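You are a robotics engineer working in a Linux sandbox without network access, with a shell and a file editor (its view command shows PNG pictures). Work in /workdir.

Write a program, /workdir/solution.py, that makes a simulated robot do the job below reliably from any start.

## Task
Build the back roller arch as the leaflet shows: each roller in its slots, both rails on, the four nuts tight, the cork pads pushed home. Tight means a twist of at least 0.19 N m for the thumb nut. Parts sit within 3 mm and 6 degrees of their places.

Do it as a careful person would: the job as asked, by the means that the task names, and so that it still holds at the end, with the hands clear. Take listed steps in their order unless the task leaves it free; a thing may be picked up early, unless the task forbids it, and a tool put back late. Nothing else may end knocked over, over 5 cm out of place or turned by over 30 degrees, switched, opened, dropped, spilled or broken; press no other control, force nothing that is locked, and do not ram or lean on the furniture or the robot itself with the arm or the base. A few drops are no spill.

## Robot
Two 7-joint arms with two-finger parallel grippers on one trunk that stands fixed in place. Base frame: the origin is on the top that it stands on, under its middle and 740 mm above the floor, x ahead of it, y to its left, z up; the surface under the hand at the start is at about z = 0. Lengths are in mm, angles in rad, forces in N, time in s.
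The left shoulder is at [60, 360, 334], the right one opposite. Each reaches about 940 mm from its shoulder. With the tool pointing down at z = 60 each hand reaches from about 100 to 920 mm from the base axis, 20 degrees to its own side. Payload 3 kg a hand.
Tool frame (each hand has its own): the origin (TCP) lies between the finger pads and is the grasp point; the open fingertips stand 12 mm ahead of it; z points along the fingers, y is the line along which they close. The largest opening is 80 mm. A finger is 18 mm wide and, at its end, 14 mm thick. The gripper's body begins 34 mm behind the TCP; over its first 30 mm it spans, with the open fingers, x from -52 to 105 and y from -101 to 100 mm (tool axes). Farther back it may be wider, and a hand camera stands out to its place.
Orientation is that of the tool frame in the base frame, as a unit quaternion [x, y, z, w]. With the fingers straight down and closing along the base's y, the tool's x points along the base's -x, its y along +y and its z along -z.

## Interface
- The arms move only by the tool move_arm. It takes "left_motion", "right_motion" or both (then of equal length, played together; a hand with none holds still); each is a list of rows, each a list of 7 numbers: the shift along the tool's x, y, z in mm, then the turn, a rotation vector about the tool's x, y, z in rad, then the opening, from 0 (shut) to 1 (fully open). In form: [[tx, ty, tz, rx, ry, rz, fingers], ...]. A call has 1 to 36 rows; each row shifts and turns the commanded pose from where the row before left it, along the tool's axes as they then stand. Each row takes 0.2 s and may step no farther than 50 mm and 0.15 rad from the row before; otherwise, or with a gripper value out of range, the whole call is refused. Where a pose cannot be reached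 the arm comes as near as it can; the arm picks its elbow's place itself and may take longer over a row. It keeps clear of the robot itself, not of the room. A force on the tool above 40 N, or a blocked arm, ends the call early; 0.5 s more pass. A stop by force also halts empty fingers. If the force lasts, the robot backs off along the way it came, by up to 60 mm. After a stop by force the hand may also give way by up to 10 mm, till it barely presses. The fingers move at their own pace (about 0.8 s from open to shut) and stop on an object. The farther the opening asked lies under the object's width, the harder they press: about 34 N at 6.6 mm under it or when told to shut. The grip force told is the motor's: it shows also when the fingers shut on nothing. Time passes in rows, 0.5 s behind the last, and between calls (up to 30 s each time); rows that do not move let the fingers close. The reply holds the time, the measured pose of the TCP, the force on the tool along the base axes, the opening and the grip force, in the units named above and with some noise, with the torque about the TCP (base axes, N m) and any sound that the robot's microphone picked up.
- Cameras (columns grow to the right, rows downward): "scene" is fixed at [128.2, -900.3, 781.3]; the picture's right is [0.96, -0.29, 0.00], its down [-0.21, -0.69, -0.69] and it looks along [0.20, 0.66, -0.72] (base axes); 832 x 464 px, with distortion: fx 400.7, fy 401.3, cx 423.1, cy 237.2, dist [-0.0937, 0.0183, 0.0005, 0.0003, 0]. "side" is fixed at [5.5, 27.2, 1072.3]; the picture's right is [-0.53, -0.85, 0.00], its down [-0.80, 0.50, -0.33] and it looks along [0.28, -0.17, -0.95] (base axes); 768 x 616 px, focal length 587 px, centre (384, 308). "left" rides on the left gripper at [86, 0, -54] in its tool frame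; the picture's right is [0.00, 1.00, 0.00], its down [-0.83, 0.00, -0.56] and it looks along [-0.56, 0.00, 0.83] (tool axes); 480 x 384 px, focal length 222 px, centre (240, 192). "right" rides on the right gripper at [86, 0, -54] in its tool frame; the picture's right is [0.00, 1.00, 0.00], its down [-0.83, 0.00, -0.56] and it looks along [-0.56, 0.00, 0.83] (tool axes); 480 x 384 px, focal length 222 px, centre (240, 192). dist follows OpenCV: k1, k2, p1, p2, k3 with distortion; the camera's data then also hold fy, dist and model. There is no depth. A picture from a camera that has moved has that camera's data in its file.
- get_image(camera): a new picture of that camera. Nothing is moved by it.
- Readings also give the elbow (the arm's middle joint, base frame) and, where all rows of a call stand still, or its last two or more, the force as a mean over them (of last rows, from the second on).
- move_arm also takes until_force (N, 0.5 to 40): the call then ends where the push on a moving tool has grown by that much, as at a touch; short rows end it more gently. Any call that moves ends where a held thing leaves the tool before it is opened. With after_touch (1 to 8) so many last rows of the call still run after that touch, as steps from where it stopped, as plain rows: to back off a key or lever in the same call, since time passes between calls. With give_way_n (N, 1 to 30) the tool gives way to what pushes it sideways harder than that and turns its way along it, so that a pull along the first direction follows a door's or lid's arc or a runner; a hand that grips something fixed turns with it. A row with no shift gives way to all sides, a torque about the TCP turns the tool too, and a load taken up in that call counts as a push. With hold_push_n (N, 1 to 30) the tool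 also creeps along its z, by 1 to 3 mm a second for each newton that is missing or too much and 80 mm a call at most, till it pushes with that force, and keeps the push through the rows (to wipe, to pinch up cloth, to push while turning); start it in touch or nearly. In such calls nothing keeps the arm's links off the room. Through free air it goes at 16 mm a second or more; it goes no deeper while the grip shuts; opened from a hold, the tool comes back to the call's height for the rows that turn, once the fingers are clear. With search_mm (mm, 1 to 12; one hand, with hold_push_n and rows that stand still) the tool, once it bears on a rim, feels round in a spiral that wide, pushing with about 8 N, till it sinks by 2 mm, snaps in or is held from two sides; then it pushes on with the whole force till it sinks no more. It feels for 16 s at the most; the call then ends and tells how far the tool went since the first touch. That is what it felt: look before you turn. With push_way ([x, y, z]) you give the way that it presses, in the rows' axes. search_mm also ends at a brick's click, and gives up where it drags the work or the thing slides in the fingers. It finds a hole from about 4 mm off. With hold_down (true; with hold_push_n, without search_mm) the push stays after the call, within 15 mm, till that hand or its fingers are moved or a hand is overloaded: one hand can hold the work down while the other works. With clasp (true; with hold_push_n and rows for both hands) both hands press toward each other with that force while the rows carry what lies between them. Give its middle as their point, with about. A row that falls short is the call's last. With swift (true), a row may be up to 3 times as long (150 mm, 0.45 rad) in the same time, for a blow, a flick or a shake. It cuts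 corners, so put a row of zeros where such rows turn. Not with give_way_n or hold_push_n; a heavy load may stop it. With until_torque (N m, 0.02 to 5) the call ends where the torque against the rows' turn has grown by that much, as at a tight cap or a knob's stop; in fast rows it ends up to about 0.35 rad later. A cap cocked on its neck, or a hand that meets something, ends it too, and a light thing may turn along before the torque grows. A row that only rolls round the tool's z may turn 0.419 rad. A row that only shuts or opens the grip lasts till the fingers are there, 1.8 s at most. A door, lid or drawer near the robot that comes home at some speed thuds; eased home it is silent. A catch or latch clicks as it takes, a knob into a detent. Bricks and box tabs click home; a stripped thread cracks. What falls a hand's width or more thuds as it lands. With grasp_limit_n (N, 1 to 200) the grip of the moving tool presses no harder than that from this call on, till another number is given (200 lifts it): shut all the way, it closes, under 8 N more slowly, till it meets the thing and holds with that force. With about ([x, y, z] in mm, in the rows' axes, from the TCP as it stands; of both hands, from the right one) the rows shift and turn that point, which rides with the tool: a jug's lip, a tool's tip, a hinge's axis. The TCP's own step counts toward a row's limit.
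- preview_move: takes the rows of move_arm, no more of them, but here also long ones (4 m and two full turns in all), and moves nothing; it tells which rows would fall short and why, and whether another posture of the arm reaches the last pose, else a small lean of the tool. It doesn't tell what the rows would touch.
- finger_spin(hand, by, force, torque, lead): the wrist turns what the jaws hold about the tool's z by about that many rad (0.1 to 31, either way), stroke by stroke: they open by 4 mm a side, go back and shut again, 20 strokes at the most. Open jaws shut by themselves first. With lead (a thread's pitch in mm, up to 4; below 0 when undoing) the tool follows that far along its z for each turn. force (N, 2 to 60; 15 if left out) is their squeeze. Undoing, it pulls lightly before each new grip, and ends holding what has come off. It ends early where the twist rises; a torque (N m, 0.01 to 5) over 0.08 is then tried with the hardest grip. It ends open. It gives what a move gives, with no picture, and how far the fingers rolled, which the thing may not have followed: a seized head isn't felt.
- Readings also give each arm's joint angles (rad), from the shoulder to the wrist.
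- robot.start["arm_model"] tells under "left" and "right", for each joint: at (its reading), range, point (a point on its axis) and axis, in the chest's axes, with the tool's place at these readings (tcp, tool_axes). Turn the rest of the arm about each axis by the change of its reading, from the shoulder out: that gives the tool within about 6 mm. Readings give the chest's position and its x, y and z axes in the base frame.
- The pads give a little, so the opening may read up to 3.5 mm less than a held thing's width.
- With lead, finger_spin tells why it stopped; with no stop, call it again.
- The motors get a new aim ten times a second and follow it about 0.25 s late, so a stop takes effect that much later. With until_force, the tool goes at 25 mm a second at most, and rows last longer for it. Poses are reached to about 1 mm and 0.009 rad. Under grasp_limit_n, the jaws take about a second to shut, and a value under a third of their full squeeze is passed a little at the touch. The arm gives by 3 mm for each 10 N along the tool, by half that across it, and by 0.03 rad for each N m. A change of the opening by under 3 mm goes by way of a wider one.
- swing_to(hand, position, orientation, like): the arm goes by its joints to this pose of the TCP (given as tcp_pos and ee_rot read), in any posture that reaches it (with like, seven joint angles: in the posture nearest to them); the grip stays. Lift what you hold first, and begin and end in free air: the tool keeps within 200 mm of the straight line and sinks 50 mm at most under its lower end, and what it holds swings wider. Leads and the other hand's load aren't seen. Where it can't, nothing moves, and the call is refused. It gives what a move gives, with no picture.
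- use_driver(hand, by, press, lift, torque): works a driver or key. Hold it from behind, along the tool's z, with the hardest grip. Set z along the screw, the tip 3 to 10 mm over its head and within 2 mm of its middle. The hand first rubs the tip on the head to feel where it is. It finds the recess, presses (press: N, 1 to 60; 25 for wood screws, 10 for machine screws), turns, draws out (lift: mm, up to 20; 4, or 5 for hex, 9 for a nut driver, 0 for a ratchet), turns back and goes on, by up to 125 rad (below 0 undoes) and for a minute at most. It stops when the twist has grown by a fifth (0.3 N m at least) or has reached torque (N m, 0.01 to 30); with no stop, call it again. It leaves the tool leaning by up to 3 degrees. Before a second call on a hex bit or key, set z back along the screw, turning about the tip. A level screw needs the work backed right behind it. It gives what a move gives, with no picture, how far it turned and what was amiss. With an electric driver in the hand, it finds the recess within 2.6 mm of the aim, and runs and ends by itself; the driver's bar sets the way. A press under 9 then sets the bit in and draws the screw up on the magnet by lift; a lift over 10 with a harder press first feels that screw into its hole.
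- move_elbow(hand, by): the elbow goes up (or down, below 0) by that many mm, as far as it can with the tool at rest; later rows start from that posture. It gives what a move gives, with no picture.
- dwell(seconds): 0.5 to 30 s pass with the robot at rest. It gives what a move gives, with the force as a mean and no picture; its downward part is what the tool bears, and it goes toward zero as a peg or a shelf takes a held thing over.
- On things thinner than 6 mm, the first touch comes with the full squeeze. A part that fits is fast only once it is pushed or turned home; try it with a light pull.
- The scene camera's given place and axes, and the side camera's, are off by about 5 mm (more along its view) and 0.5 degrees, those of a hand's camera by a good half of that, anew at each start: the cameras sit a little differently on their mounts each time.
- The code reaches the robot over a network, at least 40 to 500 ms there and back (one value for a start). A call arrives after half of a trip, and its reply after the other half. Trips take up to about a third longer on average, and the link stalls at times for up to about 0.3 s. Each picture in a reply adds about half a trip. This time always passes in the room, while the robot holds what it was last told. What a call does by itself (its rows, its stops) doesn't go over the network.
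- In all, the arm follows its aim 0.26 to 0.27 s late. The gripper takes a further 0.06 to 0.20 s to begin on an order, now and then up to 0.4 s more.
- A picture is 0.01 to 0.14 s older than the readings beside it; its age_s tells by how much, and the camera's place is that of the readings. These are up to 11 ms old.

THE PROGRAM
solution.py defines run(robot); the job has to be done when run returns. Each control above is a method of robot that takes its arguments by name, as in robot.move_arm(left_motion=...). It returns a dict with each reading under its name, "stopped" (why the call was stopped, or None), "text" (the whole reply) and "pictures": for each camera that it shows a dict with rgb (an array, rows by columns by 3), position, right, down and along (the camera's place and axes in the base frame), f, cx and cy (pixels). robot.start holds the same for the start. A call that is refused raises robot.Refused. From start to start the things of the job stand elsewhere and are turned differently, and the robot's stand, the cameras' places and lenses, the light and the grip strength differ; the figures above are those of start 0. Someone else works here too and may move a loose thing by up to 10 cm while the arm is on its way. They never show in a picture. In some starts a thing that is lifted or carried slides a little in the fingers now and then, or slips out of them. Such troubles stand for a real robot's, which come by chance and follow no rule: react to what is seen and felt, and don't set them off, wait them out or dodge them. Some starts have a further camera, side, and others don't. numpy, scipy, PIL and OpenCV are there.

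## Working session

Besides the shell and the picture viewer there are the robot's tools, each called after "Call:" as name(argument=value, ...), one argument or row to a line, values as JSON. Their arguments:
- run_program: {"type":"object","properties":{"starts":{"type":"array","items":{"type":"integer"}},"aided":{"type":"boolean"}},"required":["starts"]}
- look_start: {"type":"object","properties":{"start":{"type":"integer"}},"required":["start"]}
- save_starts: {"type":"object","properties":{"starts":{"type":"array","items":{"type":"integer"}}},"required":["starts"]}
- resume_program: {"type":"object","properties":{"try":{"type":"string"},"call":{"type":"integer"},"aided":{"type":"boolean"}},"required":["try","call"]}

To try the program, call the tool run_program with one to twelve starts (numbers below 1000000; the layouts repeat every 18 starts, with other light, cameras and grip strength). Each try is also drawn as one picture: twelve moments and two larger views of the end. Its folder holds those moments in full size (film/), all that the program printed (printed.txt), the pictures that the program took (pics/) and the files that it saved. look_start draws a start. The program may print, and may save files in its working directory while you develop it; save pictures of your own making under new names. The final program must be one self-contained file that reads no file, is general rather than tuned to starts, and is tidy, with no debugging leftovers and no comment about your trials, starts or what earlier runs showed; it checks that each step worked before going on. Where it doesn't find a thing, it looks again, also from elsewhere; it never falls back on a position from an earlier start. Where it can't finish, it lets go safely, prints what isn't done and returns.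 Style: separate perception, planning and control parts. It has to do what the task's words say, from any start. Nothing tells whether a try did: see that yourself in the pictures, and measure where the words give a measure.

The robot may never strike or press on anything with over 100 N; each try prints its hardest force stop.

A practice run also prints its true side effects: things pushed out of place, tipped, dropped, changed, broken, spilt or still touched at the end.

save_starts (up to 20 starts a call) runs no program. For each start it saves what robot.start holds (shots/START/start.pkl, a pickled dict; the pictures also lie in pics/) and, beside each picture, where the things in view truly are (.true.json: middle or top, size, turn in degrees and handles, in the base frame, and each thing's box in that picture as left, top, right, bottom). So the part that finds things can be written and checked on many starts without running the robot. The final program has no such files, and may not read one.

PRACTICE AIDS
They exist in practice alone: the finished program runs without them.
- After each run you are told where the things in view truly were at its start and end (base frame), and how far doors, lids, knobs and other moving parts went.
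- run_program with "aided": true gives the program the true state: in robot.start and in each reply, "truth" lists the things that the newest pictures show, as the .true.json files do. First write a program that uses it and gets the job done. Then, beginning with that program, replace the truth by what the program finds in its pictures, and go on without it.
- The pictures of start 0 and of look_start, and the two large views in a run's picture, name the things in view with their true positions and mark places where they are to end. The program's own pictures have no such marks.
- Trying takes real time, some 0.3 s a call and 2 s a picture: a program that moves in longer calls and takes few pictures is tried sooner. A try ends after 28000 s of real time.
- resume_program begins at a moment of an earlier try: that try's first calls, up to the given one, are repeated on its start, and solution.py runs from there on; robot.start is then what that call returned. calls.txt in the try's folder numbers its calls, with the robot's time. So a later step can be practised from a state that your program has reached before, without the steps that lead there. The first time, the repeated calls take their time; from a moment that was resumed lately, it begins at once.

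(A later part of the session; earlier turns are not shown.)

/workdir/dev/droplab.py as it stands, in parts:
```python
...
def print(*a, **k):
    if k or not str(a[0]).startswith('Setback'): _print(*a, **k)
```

View /workdir/tmp/m.png

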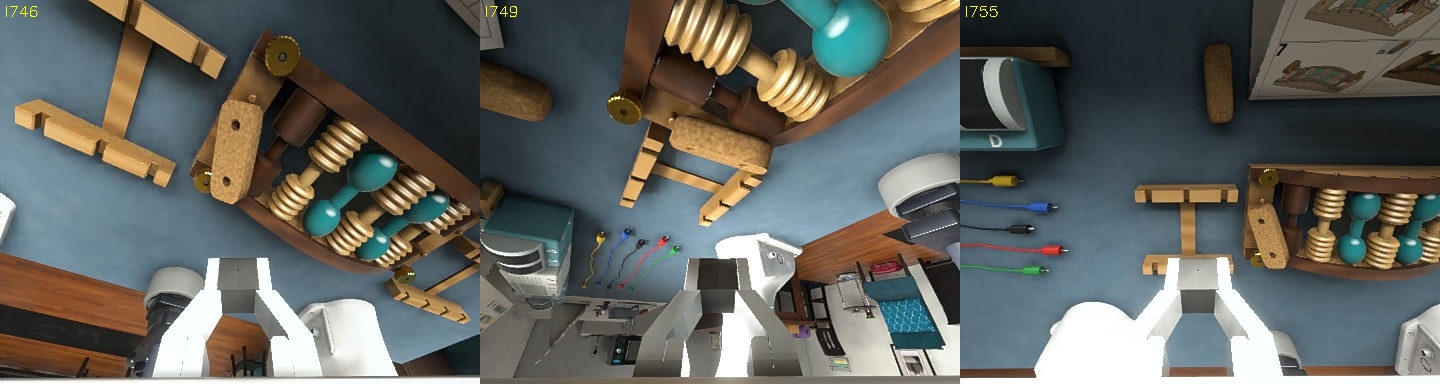

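```bash
cd /workdir && dev/lg.sh 035_start175 722 729 m | cut -c1-140; sed -n '/^def stray_guesses/,/^def broad/p' src/40_perception.py; sed -n '/^class Kind/,/^def arch/p' src/20_parts.py | sed -n '1,75p'; grep -n "^PAD" -A4 src/20_parts.py; cat dev/t52.py
```

```text
#722 move_ l 2 <644.9 189.5 59.1|-16.8 0.1 0.2> F [0.5,1.0,-0.2] M [-0.01,-0.01,-0.01] gap 45.6 
#723 move_ l 5 <644.9 189.4 34.1|-16.8 0.1 0.2> F [0.0,-0.2,0.5] M [-0.01,0.01,-0.03] gap 45.6 
#724 move_ l 5 <644.5 188.9 14.0|-16.8 0.1 0.2> F [-0.1,-0.2,0.2] M [0.01,0.05,-0.01] gap 45.6 
#725 move_ l 1 <644.5 188.8 13.9|-16.8 0.1 0.2> F [0.7,-0.4,0.6] M [0.01,0.01,0.01] gap 33.2 
#726 move_ l 11 <644.7 188.5 64.5|-16.8 0.1 0.2> F [0.6,0.6,-1.0] M [0.0,0.02,-0.04] gap 31.5 
#727 move_ l 1 <644.8 188.5 64.4|-16.8 0.1 0.2> F [-0.3,-0.3,0.0] M [0.01,-0.02,0.01] gap 31.5 
#728 swing l 0 <589.8 247.1 122.4|-16.8 0.1 0.2> F [0.3,0.5,-0.7] M [-0.01,0.0,0.03] gap 31.5 
#729 swing l 0 <370.4 175.7 156.0|-98.9 -12.5 -1.1> F [0.1,0.1,-0.2] M [0.03,0.01,0.02] gap 31.5 
def stray_guesses(kind, views, others, area, step, count):
    """Each way up in which a fallen part may lie, with scored poses for it, the best first.

    It may lie on the table or on other things, level or aslant; heights are tried at this step.
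    """
    sweep = Sweep(views, area, others, np.clip(kind.radius / 12, CELL, 2 * CELL),
                  [other for other in others if other.kind.colour != kind.colour])
    slopes = np.arange(0, min(70, 0.75 * kind.radius) if kind is not NUT else 1, step) / kind.radius
    for roll in kind.rolls + kind.leans:
        guesses = []
        for tilt in both_ways(*np.degrees(np.arcsin(slopes))):
            rest = Rest(kind.lying(turn(y=tilt) @ turn(x=roll)), 360 if roll % 180 else kind.rest.span)
            guesses += sweep.guesses(kind, rest, count, range(0, 90, step))
        yield roll, sorted([(score, guess) for score, guess in guesses if is_borne(Body(kind, guess), others, step)],
                           key=lambda pair: -pair[0])


def fit_stray(kind, views, others, spot):
    """The best fit of a part that lies near a spot in any way, or None."""
    def merit(found):
        possible = (found.colour and found.body.cloud[:, 2].min() > -4 and is_borne(found.body, others, RACK_RISE + 1.5)
                    and not any(overlap(found.body, other) for other in others))
        return found.support * found.colour if possible else 0

    def best_fits(guesses, reach):
        fits = [fit(kind, guess, views, others, ANYHOW, reach=reach) for guess in guesses]
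        return sorted(filter(merit, fits), key=merit, reverse=True)

    starts = []
    for roll, guesses in stray_guesses(kind, views, others, area_around(spot, 40 + kind.radius / 2), 12, 1):
        yaws = range(0, 360, 45 if kind is NUT else 180) if roll % 180 and kind is not RAIL else (0,)
        for _, guess in guesses[:max(2, 8 // len(yaws))]:
            middle = Body(kind, guess).middle
            starts += [shift(*middle) @ turn(z=yaw) @ shift(*-middle) @ guess for yaw in yaws]
    about = shift(*kind.middle)
    nudges = [about @ turn(x=roll) @ inverse(about) for roll in ((0,) if kind in ROLLERS else both_ways(0, 25))]
    nudges += [shift(x) for x in both_ways(RIDGE_PITCH) if kind is not NUT]
    rough = [kind.levelled(found.body.pose) for found in best_fits(starts, 9)[:4]]
    fits = best_fits([place @ nudge for place in rough for nudge in nudges], 6)
    for found in fits[:4]: note('   cand', found.body, 'sup', found.support, 'col', found.colour, 'spr', found.spread)  # dev
    if not fits:
        return None
    place = fits[0].body.pose = kind.levelled(fits[0].body.pose)
    on_table = fit(kind, kind.settled(place), views, others)
    apart = length(apply(kind.settled(place), kind.corners) - apply(place, kind.corners)).max()
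    return on_table if apart < 3 or merit(on_table) > 0.85 * merit(fits[0]) else fits[0]


# ======================================================================================
# Perception: the whole scene
# ======================================================================================

def broad(cells, width):
class Kind(Shape):
    """One sort of thing, with x along its length and z upwards.

    Its span is the range of headings that need to be told apart. After a fall it is turned about x:
    by one of its rolls on the bare table, or by about one of its leans against something.
    """

    def __init__(self, name, colour, pieces, rest=np.eye(4), span=180, rolls=(0,), leans=(), spin_axis=None,
                 spacing=3.0):
        super().__init__(pieces, spacing)
        self.name, self.colour, self.rest = name, colour, Rest(rest, span)
        self.rolls, self.leans, self.spin_axis = rolls, leans, spin_axis
        self.middle = (self.corners.min(0) + self.corners.max(0)) / 2
        self.radius = length(self.corners - self.middle).max()

    def lying(self, place):
        """The pose with the same rotation in which the thing touches the table, its middle over the origin."""
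        return shift(*-apply(place, self.middle)[:2], -apply(place, self.corners)[:, 2].min()) @ place

    def levelled(self, place):
        """The same pose; a round thing is spun so that one of its other axes lies level."""
        if self.spin_axis is None:
            return place
        axis = place[:3, self.spin_axis]
        across = unit(np.cross(UP + (1e-6, 0, 0), axis))
        return pose(place[:3, 3], np.roll([axis, across, np.cross(axis, across)], self.spin_axis, axis=0).T)

    def settled(self, place):
        """The nearest pose in which the thing lies on the bare table."""
        place = self.levelled(place)
        roll = min(both_ways(*self.rolls), key=lambda roll: angle(turn(x=roll)[2, :3], place[2, :3]))
        return shift(*apply(place, self.middle)[:2]) @ turn(z=heading(place)) @ self.lying(turn(x=roll))


class Body:
    """A thing where it is believed to be. Once it is built in, its seat is its pose on the frame."""

    def __init__(self, kind, place):
        self.kind, self.pose, self.seat = kind, place, None

    @property
    def middle(self):
        return apply(self.pose, self.kind.middle)

    @property
    def cloud(self):
        return apply(self.pose, self.kind.cloud)

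    @property
    def has_fallen(self):
        """Whether it lies otherwise than upright on the table."""
        return self.kind not in ROLLERS and (self.pose[2, 2] < 0.99 or self.pose[2, 3] > 2)

    def gaps(self, points):
        return self.kind.gaps(apply(inverse(self.pose), points))

    def hides(self, points, eye, grown=-0.1):
        local = inverse(self.pose)
        return self.kind.hides(apply(local, points), apply(local, eye), grown)


SLOT_PITCH, ARCH_END, PLATE_END_TOP, BAR_TOP, STUD_TOP = 40, 145, 30, 26, 50
STUD_X, STUD_Y, PEG_X, RAIL_THICKNESS, NUT_HEIGHT = 166, 66, 167, 7, 15
RIDGE_PITCH, RACK_RISE = 8.42, 6


def arch(x):
150:PAD = Kind('cork pad', 'wood', pad_pieces(), rolls=(0, 90, 180), leans=(45, 135))
151-RACKS = (Kind('long rack', 'wood', rack_pieces(4)), Kind('short rack', 'wood', rack_pieces(3)))
152-LEAFLET = Kind('leaflet', 'paper', [apply(shift(z=5) @ turn(y=30), box((0, 2), (-210, 210), (0, 294)))],
153-               span=120, spacing=5.0)
154-
from lib import *
import os
from lib import _TK
# offline stray fits: t52.py kind run:call ...
K=KIND[sys.argv[1]]
for a in sys.argv[2:]:
    run,c=a.split(':');c=int(c)
    lines=[l for l in open(glob.glob(f'../runs/{run}/log.txt')[0]) if ' trace ' in l and int(l.split()[1][1:])<=c]
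    last=int(lines[-1].split()[1][1:]);spots=[np.array(l.split('[')[1].split(']')[0].split(),float) for l in lines if int(l.split()[1][1:])==last]
    S,V,arms=views_of(run,last-6,c,c+1)
    ts=[t for v in V for t in v.truth or [] if t['name']==_TK.get(K.name,K.name)]
    t=min(ts,key=lambda t:length(spots[0]-t['centre'])-t.get('tilt',0))
    S.bodies=[b for b in S.bodies if b.kind is not K or b.seat is not None or any(length(b.middle-u['centre'])<3 and length(np.subtract(u['centre'],t['centre']))>3 for u in ts)]
    VERBOSE[0]=bool(os.environ.get('V'));t0=time.time()
    f=fit_stray(K,V[-5:],S.bodies,spots[0])
    pr(a,spots[0].round(),t['centre'],len(V),f and (f.body,'tilt',angle(f.body.pose[:3,2],UP),'q',quality(f),f.support,f.colour,versus(f.body,V)),time.time()-t0)
```

```bash
cd /workdir && cat > dev/t63.py <<'EOF'
import glob,re,sys,numpy as np
for pat in sys.argv[1:]:
  for d in sorted(glob.glob('/workdir/runs/'+pat)):
    M=[re.match(r'\d+ #(\d+) (\w+) (\w) (\d+) <(\S+) (\S+) (\S+)\|.*gap (\S+)',l) for l in open(d+'/moves.txt')]
    M=[(int(m[1]),m[2],m[3],int(m[4]),float(m[7]),float(m[8]),float(m[5]),float(m[6])) for m in M if m]
    L=list(open(d+'/log.txt'))
    slips=[int(l.split()[1][1:]) for l in L if 'slipped' in l]
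    plans=[(int(l.split()[1][1:]),l.split('<')[0].split(' ',3)[3]) for l in L if 'PLAN' in l]
    for i in range(1,len(M)-3):
        if M[i][3]==1 and M[i-1][5]-M[i][5]>5 and M[i][5]>3 and M[i+1][4]-M[i][4]>3 and M[i+1][3] in (10,11):
            seq=[M[i][5]];j=i+1
            while j<len(M) and j<i+14 and (M[j][2]!=M[i][2] or M[j][5]<M[i][5]+4):
                if M[j][2]==M[i][2]:
                    seq.append(M[j][5])
                    if M[j][5]<3: break
                j+=1
            if max(seq)-min(seq)>0.7: print(d[-3:],M[i][0],[p for p in plans if p[0]<=M[i][0]][-1][1].replace('Transfer ',''),*seq[:9],'AT %s %.0f %.0f %.0f'%(M[j][1],M[j][6],M[j][7],M[j][4]) if seq[-1]<3 else '')
EOF
python3 dev/t63.py '026*' '031*' '032*' '035*'
```

```text
t78 294 rail 17.6 0.0 AT move_ 186 -215 87
t81 501 thumb nut 24.7 0.0 AT move_ 420 -435 63
t82 84 ridged roller 13.0 13.0 13.0 0.0 AT swing 348 30 159
t82 305 smooth roller 13.2 0.0 AT move_ 302 129 71
t82 522 thumb nut 25.1 0.0 AT move_ 418 -376 58
t91 181 smooth roller 13.0 13.0 13.0 0.1 AT swing 417 -547 190
t91 720 thumb nut 24.7 0.0 AT move_ 163 -285 66
t91 917 thumb nut 23.2 23.2 23.2 14.6 14.6 14.6 14.6 14.6 14.6 
t94 633 thumb nut 24.9 24.9 24.9 24.9 0.1 AT swing 218 -203 147
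127 298 rail 17.5 17.7 17.7 17.7 0.0 AT swing 284 -152 196
128 298 rail 18.6 17.9 17.9 17.9 18.2 18.2 18.1 18.1 18.1 
129 751 cork pad 33.5 0.0 AT move_ 464 167 64
130 155 ball roller 13.0 13.0 13.0 0.0 AT swing 364 121 138
130 231 smooth roller 13.3 13.3 13.3 0.3 AT swing 351 210 110
131 165 ball roller 6.9 6.9 6.9 6.9 6.9 6.9 6.9 0.0 AT move_ 192 119 30
131 378 rail 17.4 0.0 AT move_ 486 -412 100
131 588 thumb nut 24.9 0.0 AT move_ 570 -720 56
135 344 thumb nut 24.9 24.9 24.9 0.0 AT swing 508 -273 213
135 755 thumb nut 24.7 24.7 24.7 0.0 AT swing 450 151 114
140 653 thumb nut 25.2 0.0 AT move_ 451 -149 52
141 269 rail 17.7 17.0 17.0 0.1 AT swing 237 -250 125
146 207 smooth roller 12.8 10.6 0.1 AT move_ 133 79 74
150 391 thumb nut 24.7 0.1 AT move_ 490 -550 60
155 580 thumb nut 24.9 24.9 24.9 15.6 0.0 AT move_ 165 -568 116
159 431 thumb nut 25.2 0.0 AT move_ 413 -594 43
159 459 thumb nut 24.9 24.9 24.9 24.9 0.0 AT swing 465 -504 147
160 463 thumb nut 24.7 24.7 24.7 0.0 AT swing 465 -423 150
160 496 thumb nut 24.4 0.0 AT move_ 631 -428 67
161 84 ridged roller 13.1 0.0 AT move_ 298 243 73
161 558 thumb nut 25.0 25.0 25.0 0.2 AT swing 431 -346 136
162 60 ridged roller 12.9 12.8 12.8 12.8 0.1 AT swing 431 -409 137
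162 236 smooth roller 13.0 0.1 AT move_ 227 -225 58
162 584 thumb nut 25.4 25.4 25.4 0.0 AT swing 451 -429 145
163 84 ridged roller 13.5 0.0 AT move_ 274 166 66
163 214 smooth roller 13.2 13.2 13.2 0.0 AT swing 418 -546 190
163 795 cork pad 33.5 33.5 33.5 19.0 0.0 AT move_ 350 177 138
170 714 cork pad 33.1 31.5 31.5 31.5 31.5 31.5 30.7 30.7 30.7 
175 725 cork pad 33.2 31.5 31.5 31.5 31.5 31.5 31.5 0.0 AT swing 306 19 151
```

```bash
cd /workdir && wc -l src/* && cat build.sh && cat src/70_skills.py
```

```text
    26 src/00_head.py
   186 src/10_geometry.py
   169 src/20_parts.py
   121 src/30_robot.py
   682 src/40_perception.py
   219 src/50_planning.py
   576 src/55_grips.py
   239 src/60_control.py
   348 src/70_skills.py
   158 src/80_job.py
  2724 total
#!/bin/bash
# usage: build.sh [final | extra files...]
cd /workdir
if [ "$1" = final ]; then cat src/*.py | grep -v '# dev$' | sed 's/Refused as refusal:/Refused:/' > solution.py
else cat src/*.py "$@" dev/trace.py > solution.py; fi
python3 -m py_compile solution.py && wc -l solution.py; rm -rf __pycache__


# ======================================================================================
# The job: single moves with a part
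# ======================================================================================

SLIDES = [np.array((x, 0, z, 0, 0, 0)) for x in both_ways(5, 11) for z in (0, 6)]
SAGS = [np.array((0, 0, z, 0, pitch, 0)) for z in (0, 6) for pitch in both_ways(0, 6, 13, 22)]
PROBES = 2 * [(0, 0)] + [radius * turn(z=first + yaw)[:2, 0] for radius, first in ((1.2, 0), (1.6, 45), (2.2, 0))
                         for yaw in (0, 180, 90, 270)]
SNUG, TIGHT, MOST_TURNING = 0.15, 0.2, 80.0


class Fitter:
    """Carries out planned moves and checks each. One that fails raises a Setback, with the hand in free air."""

    def __init__(self, rig):
        self.rig, self.scene, self.failures = rig, rig.scene, {side: [] for side in SIDES}

    def planner(self, body, seats=()):
        return PartPlanner(self.scene, self.rig.arms, self.failures, body, seats)

    def fail(self, reach, reason):
        self.failures[reach.side].append(reach.tool)
        raise Setback(reason)

    def go(self, reach, tool, joints):
        """Makes room for a reach and travels to one of its ends."""
        self.rig.make_room(reach.side)
        try:
            arrived = self.rig.travel(reach.side, tool, joints)
        except Bump:
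            self.failures[reach.side] += 2 * [reach.tool]
            raise
        if not arrived:
            self.fail(reach, 'an arm found no way')

    def sight(self, side, body):
        """Measures a lying part from close by. Gives the correction of its pose."""
        before, view = body.pose, self.rig.view(side)
        if body in self.scene.bodies and not self.scene.remeasure(body, [view]):
            self.scene.lose(body)
        if self.scene.lost or difference(before, body.pose)[0] > 5:
            raise Setback('something has been moved')
        if body.kind is NUT:
            body.pose = pose(body.pose[:3, 3], before[:3, :3])
        return body.pose @ inverse(before)

    def shove(self, plan):
        """Slides a thing along the table, pushed by the shut fingertips or pinched between them."""
        hand, body = self.rig.hands[plan.start.side], plan.body
        hand.open_to(plan.start.opening)
        self.go(plan.start, raised(plan.start.tool), plan.start.raised)
        correction = self.sight(hand.side, body)
        start = correction @ plan.start.tool
        way = correction[:3, :3] @ (plan.way + RUN_UP * unit(plan.way))
        done = hand.move(raised(start)) and hand.creep(start)
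        if done:
            hand.open_to(0)
            done = hand.creep(shift(*way) @ start, force=30 if body is self.scene.frame else 16)
            hand.open_to(plan.start.opening)
        gone = max(0, dot(hand.tool[:3, 3] - start[:3, 3], unit(way)) - RUN_UP)
        body.pose = shift(*gone * unit(way)) @ body.pose
        hand.move(shift(*-min(gone, 3) * unit(way)) @ hand.aim)
        hand.move(raised(hand.aim), step=15)
        self.scene.lose(body)
        if not done and gone < 20:
            self.fail(plan.start, f'a {body.kind.name} could not be slid along')

    def pick(self, body, reach):
        """Grips a lying part and lifts it."""
        hand = self.rig.hands[reach.side]
        hand.open_to(reach.opening)
        self.go(reach, backed(reach.tool), reach.backed)
        tool = self.sight(hand.side, body) @ reach.tool
        there = (hand.move(backed(tool, 25), step=10) and hand.creep(backed(tool, 0), force=4)
                 and hand.creep(tool, force=4, speed=20))
        if there:
            hand.open_to(0)
        if not there or not is_held(body.kind, inverse(tool) @ body.pose, hand.gap):
            hand.withdraw(reach.opening)
            self.scene.lose(body)
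            self.fail(reach, f'a {body.kind.name} could not be gripped')
        self.rig.take(hand.side, body, hand.tool)
        lifted = hand.creep(raised(tool), force=5 if body.kind is NUT else 12)
        hand.rest(1 if lifted else 4)
        self.rig.check_load()
        if not lifted:
            hand.creep(tool)
            self.let_go(reach.opening)
            self.scene.lose(body)
            self.fail(reach, f'a {body.kind.name} could not be lifted')

    def let_go(self, opening):
        hand, self.rig.load = self.rig.hands[self.rig.load.side], None
        hand.withdraw(opening)

    def measure_load(self, views):
        """Measures how the part lies in the fingers, since it may have slid or turned."""
        side, body, in_hand = self.rig.load
        tool = next(view.tool for view in views if view.camera is self.scene.cameras[side])
        leeway, nudges = {NUT: (NUT_IN_HAND, SAGS), RAIL: (RAIL_IN_HAND, SAGS)}.get(body.kind, (IN_HAND, SAGS + SLIDES))
        if body.kind is RAIL and len(views) > 1:
            flat_on_pads = np.eye(6)[3] * (45 - (np.degrees(np.arctan2(in_hand[2, 1], in_hand[1, 1])) + 45) % 90)
            leeway, nudges = RAIL_WATCHED, SAGS + SLIDES + [flat_on_pads]
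        if self.scene.remeasure(body, views, leeway, tool, nudges):
            # A nut's height is known better from the table that it lay on, unless it has clearly slid.
            if body.kind is not NUT or difference(tool @ in_hand, body.pose)[0] > 1.8:
                self.rig.take(side, body, tool)

    def tool_for(self, place, like):
        """The tool pose that brings the carried part to a place, as much like a given one as the part allows."""
        _, body, in_hand = self.rig.load
        turns = [flip.pose for flip in FLIPS]
        if body.kind.spin_axis is not None:
            turns = [flip @ turn(*spin * np.eye(3)[body.kind.spin_axis]) for flip in turns for spin in range(360)]
        return max((place @ twist @ inverse(in_hand) for twist in turns),
                   key=lambda tool: np.trace(tool[:3, :3].T @ like[:3, :3]))

    def lay_down(self, reach, place):
        """Sets the carried part down on the table."""
        hand, body = self.rig.hands[reach.side], self.rig.load.body
        self.go(reach, raised(reach.tool), reach.raised)
        self.measure_load([self.rig.view(hand.side)])
        tool = self.tool_for(place, reach.tool)
        if hand.move(shift(z=40) @ tool, step=20) and hand.creep(shift(z=6) @ tool, force=4):
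            hand.creep(shift(z=-2) @ tool, force=3, speed=8)
        self.rig.check_load()
        self.let_go(reach.opening)
        touched_early, body.pose = body.pose[2, 3] > place[2, 3] + 3, place
        if touched_early:
            self.scene.lose(body)

    def hand_over(self, plan):
        """Passes the carried part to the other hand."""
        giver, taker, body = self.rig.hands[plan.give.side], self.rig.hands[plan.take.side], plan.body
        opening, away = HANDLING[body.kind].opening + 8, shift(z=-STAND_OFF)
        self.go(plan.give, plan.give.tool, plan.give.joints)
        taker.open_to(opening)
        if not self.rig.travel(taker.side, plan.take.tool @ away, plan.take.backed):
            self.fail(plan.take, 'an arm found no way')
        self.measure_load(self.rig.glance(body.middle))
        tool = body.pose @ inverse(plan.place) @ plan.take.tool
        there = taker.move(tool @ shift(z=-45), step=10) and taker.creep(tool, force=4, speed=20)
        if there:
            taker.open_to(0)
        taken = there and is_held(body.kind, inverse(tool) @ body.pose, taker.gap)
        if taken:
            self.rig.take(taker.side, body, tool)
        emptied = giver if taken else taker
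        emptied.open_to(opening)
        emptied.move(emptied.aim @ away, step=10)
        self.rig.check_load()
        if not taken:
            self.fail(plan.take, f'a {body.kind.name} could not be handed over')

    def watch_rail(self, side):
        """Views of the carried rail's nearer end by the other hand, since the fingers hide it from their own."""
        rail, watcher, views = self.rig.load.body, OTHER[side], []
        ends = apply(rail.pose, [(x, 0, 0) for x in both_ways(STUD_X - 10)])
        end = min(ends, key=lambda point: length(point - self.rig.arms[watcher].shoulder))
        for distance in (170, 190, 260, 330):
            if len(views) < 2:
                views += self.rig.look(watcher, end, distance, views, slants=(30, 45, 60))
        return views

    def is_as_planned(self, reach, seat):
        """Whether the frame and the part in the fingers are still about as they were when a reach was planned."""
        place = shift(z=HANDLING[self.rig.load.body.kind].drop) @ self.scene.frame.pose @ seat
        return np.all(np.less(difference(self.tool_for(place, reach.tool), reach.tool), (8, 5)))

    def aim_at_seat(self, reach, seat):
        """Measures the frame and the part over it. Gives the tool pose that has the part on its seat."""
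        views = self.watch_rail(reach.side) if self.rig.load.body.kind is RAIL else []
        views.append(self.rig.view(reach.side))
        self.measure_load(views)
        self.scene.remeasure(self.scene.frame, views)
        return self.tool_for(self.scene.frame.pose @ seat, reach.tool)

    def come_to_seat(self, reach, seat):
        """Brings the carried part over its seat and checks that all is still as planned."""
        hand, frame, high = self.rig.hands[reach.side], self.scene.frame, raised(raised(reach.tool))
        posture = self.rig.planner(hand.side).posture(high, reach.raised, within=0.7, pull=3)
        self.go(reach, *((high, posture[0]) if posture and posture[1] < 5 else (raised(reach.tool), reach.raised)))
        view = self.rig.view(hand.side)
        self.measure_load([view])
        if not (self.scene.remeasure(frame, [view])
                or self.scene.find_frame_again(self.rig.look_around(frame.middle, (330, 330)))):
            raise Setback('the frame is not where it was')
        if not self.is_as_planned(reach, seat) or difference(view.tool, hand.tool)[0] > 5:
            raise Setback('the frame or the part in the fingers has shifted')

    def is_caught(self, seat):
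        """Whether the lowered part has gone far enough in; a rail, which can tip, has to be looked at for that."""
        body, place = self.rig.load.body, self.scene.frame.pose @ seat
        if body.kind is RAIL and body.pose[2, 3] - place[2, 3] < HANDLING[RAIL].caught:
            self.measure_load(self.rig.glance(body.middle))
        ends = [(x, 0, 0) for x in both_ways(STUD_X if body.kind is RAIL else 0)]
        heights = (apply(body.pose, ends) - apply(place, ends))[:, 2]
        note('  lowered', heights, self.rig.hands[self.rig.load.side].stopped)  # dev
        return heights.mean() < HANDLING[body.kind].caught and heights.max() < HANDLING[body.kind].caught + 1.5

    def lower_onto_seat(self, reach, seat):
        """Lowers the carried part into its slots or onto its studs or pegs, feeling for them if need be."""
        hand, body = self.rig.hands[reach.side], self.rig.load.body
        handling, home = HANDLING[body.kind], self.tool_for(self.scene.frame.pose @ seat, reach.tool)
        hand.move(shift(z=handling.clear + 10) @ home, step=20)
        for count, probe in enumerate(PROBES):
            if count in (0, 1, 6, 10) or body.kind is RAIL:
                home = self.aim_at_seat(reach, seat)
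            goal = shift(*(self.scene.frame.pose @ seat)[:3, :2] @ probe) @ home
            if not self.is_as_planned(reach, seat) or not hand.move(shift(z=handling.clear) @ goal, step=10):
                break
            hand.creep(shift(z=handling.drop - 0.5) @ goal, force=8, speed=10)
            self.rig.check_load()
            if self.is_caught(seat):
                return
            hand.creep(shift(z=handling.clear + 6) @ goal, force=12)
        hand.move(raised(hand.aim), step=15)
        self.fail(reach, f'a {body.kind.name} would not go onto its seat')

    def regrip_nut(self, hand, first):
        """Opens the fingers, rolls back to the pose at which a stroke begins and shuts them; True if on the nut."""
        hand.open_to(HANDLING[NUT].release)
        rolled = (heading(inverse(first) @ hand.aim) + 60) % 360 - 60
        hand.play(hand.rows_to(shift(z=4) @ first @ turn(z=rolled)) + hand.roll_rows(-np.radians(rolled))
                  + hand.rows_to(first))
        hand.open_to(0)
        return abs(hand.gap - HANDLING[NUT].width) < 3

    def screw(self, hand, stud):
        """Runs the nut between the fingers down its stud and tightens it; True if the twist showed it tight."""
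        back, on = self.rig.planner(hand.side).free_roll(hand.joints, 0)
        back, self.rig.load = max(back, min(on, 2) - 4), None
        stroke = np.clip(on - back, 0.4, 4)
        first = shift(*stud[:2, 3], SCREWING_HEIGHT) @ turn(z=heading(hand.aim @ DOWN) - np.degrees(back)) @ DOWN
        snug, turned = False, 0.0
        while not snug and turned < MOST_TURNING and self.regrip_nut(hand, first):
            snug, turned = hand.roll_until(stroke, SNUG, step=0.26), turned + stroke
        tight = snug and any(self.regrip_nut(hand, first) and hand.roll_until(min(stroke, 1.4), TIGHT, step=step)
                             for step in (0.04, 0.08, 0.2, 0.401))
        # A stop lets the hand spring back a little, so the last stroke runs on until the fingers slip.
        if snug and self.regrip_nut(hand, first):
            hand.play(hand.roll_rows(min(stroke, 1.2), step=0.401))
        note('  screwed', turned, (back, on), snug, tight, hand.read('gripper_force'))  # dev
        hand.withdraw(HANDLING[NUT].release)
        return tight

    def screw_again(self, reach, stud):
        """Goes back to a nut that is on its stud but not yet down or tight."""
        hand = self.rig.hands[reach.side]
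        hand.open_to(HANDLING[NUT].release)
        self.go(reach, backed(reach.tool), reach.backed)
        if hand.creep(reach.tool):
            return self.screw(hand, stud)
        hand.withdraw(HANDLING[NUT].release)
        return False

    def press_home(self, body, seat):
        """Presses a part down with the shut fingertips. Gives how high it then stands over its seat."""
        place = self.scene.frame.pose @ seat
        outwards = 4 * np.sign(seat[1, 3]) if body.kind is RAIL else 0
        reach = self.planner(body).press(place @ shift(0, outwards, body.kind.corners[:, 2].max()))
        if not reach:
            return np.inf
        hand = self.rig.hands[reach.side]
        hand.open_to(0)
        self.go(reach, raised(reach.tool), reach.raised)
        if hand.move(shift(z=25) @ reach.tool, step=15) and hand.creep(shift(z=9) @ reach.tool):
            hand.creep(shift(z=-12) @ reach.tool, force=26 if body.kind is PAD else 10, speed=8)
        height = hand.tool[2, 3] - reach.tool[2, 3]
        note('  pressed', height, hand.read('force'))  # dev
        hand.move(raised(reach.tool), step=15)
        return height

    def offset(self, body, seat):
        """How far in mm and degrees a part is off a seat."""
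        place, axis = self.scene.frame.pose @ seat, body.kind.spin_axis
        if axis is not None:
            return difference(place, body.pose)[0], angle(place[:3, axis], body.pose[:3, axis])
        ends = [(x, 0, 0) for x in both_ways(0.8 * body.kind.radius)]
        return length(apply(body.pose, ends) - apply(place, ends)).max(), difference(place, body.pose)[1]

    def seat_error(self, body, seat, views):
        """How far the views show a part to be off a seat."""
        place = self.scene.frame.pose @ seat
        body.pose, body.seat = place, None
        seen = self.scene.remeasure(body, views, ON_SEAT, place, [np.eye(6)[2] * z for z in (5, 10, 17)])
        return self.offset(body, seat) if seen else (np.inf, np.inf)

    def confirm(self, body, seat):
        """Whether a part is seen on its seat. It is lost if it isn't seen near there at all."""
        for again in (False, True):
            middle = apply(self.scene.frame.pose @ seat, body.kind.middle)
            views = self.rig.look_around(middle, (200, 200, 240), slants=(30, 45)) if again else self.rig.glance(middle)
            self.scene.remeasure(self.scene.frame, views)
            error = self.seat_error(body, seat, views)
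            note('  seat error', error)  # dev
            if np.all(np.less(error, (2.5, 4) if again else (1.8, 3))):
                return True
        if np.isinf(error[0]):
            self.scene.lose(body)
        return False

    def build_in(self, reach, seat):
        """Fits the carried part to its seat."""
        body, fast = self.rig.load.body, True
        self.come_to_seat(reach, seat)
        self.lower_onto_seat(reach, seat)
        if body.kind is NUT:
            fast = self.screw(self.rig.hands[reach.side], self.scene.frame.pose @ seat)
        else:
            self.let_go(HANDLING[body.kind].release)
        body.pose = self.scene.frame.pose @ seat
        for attempt in range(1 if body.kind in ROLLERS else 3):
            if body.kind is PAD or (attempt and body.kind is RAIL):
                self.press_home(body, seat)
            elif attempt:
                fast = self.screw_again(reach, self.scene.frame.pose @ seat)
            if self.confirm(body, seat) and (fast or attempt == 2):
                body.pose, body.seat = self.scene.frame.pose @ seat, seat
                if not fast:
                    print('A thumb nut is down, but its twist could not be shown to be enough.')
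                return
            if body not in self.scene.bodies or self.offset(body, seat)[1] > (6 if body.kind is NUT else 2.5):
                break
        self.fail(reach, f'a {body.kind.name} does not sit right')

    def transfer(self, plan):
        """Picks a part up, puts it somewhere, or both. One that is laid down after a mishap is looked at anew."""
        if plan.pick:
            self.pick(plan.body, plan.pick)
        if plan.seat is not None:
            self.build_in(plan.put, plan.seat)
        elif plan.put:
            self.lay_down(plan.put, plan.place)
            if not plan.pick:
                self.scene.lose(plan.body)

    def carry_out(self, plan):
        {Transfer: self.transfer, Shove: self.shove, Handover: self.hand_over}[type(plan)](plan)

    def give_up_load(self):
        """Lowers a part that is still in hand until something bears it, and lets it go."""
        side, body, in_hand = self.rig.load
        hand = self.rig.hands[side]
        hand.creep(shift(z=-body.cloud[:, 2].min() - 2) @ hand.aim, force=3, speed=20)
        self.let_go(opening_for(body.kind, inverse(in_hand)))
```

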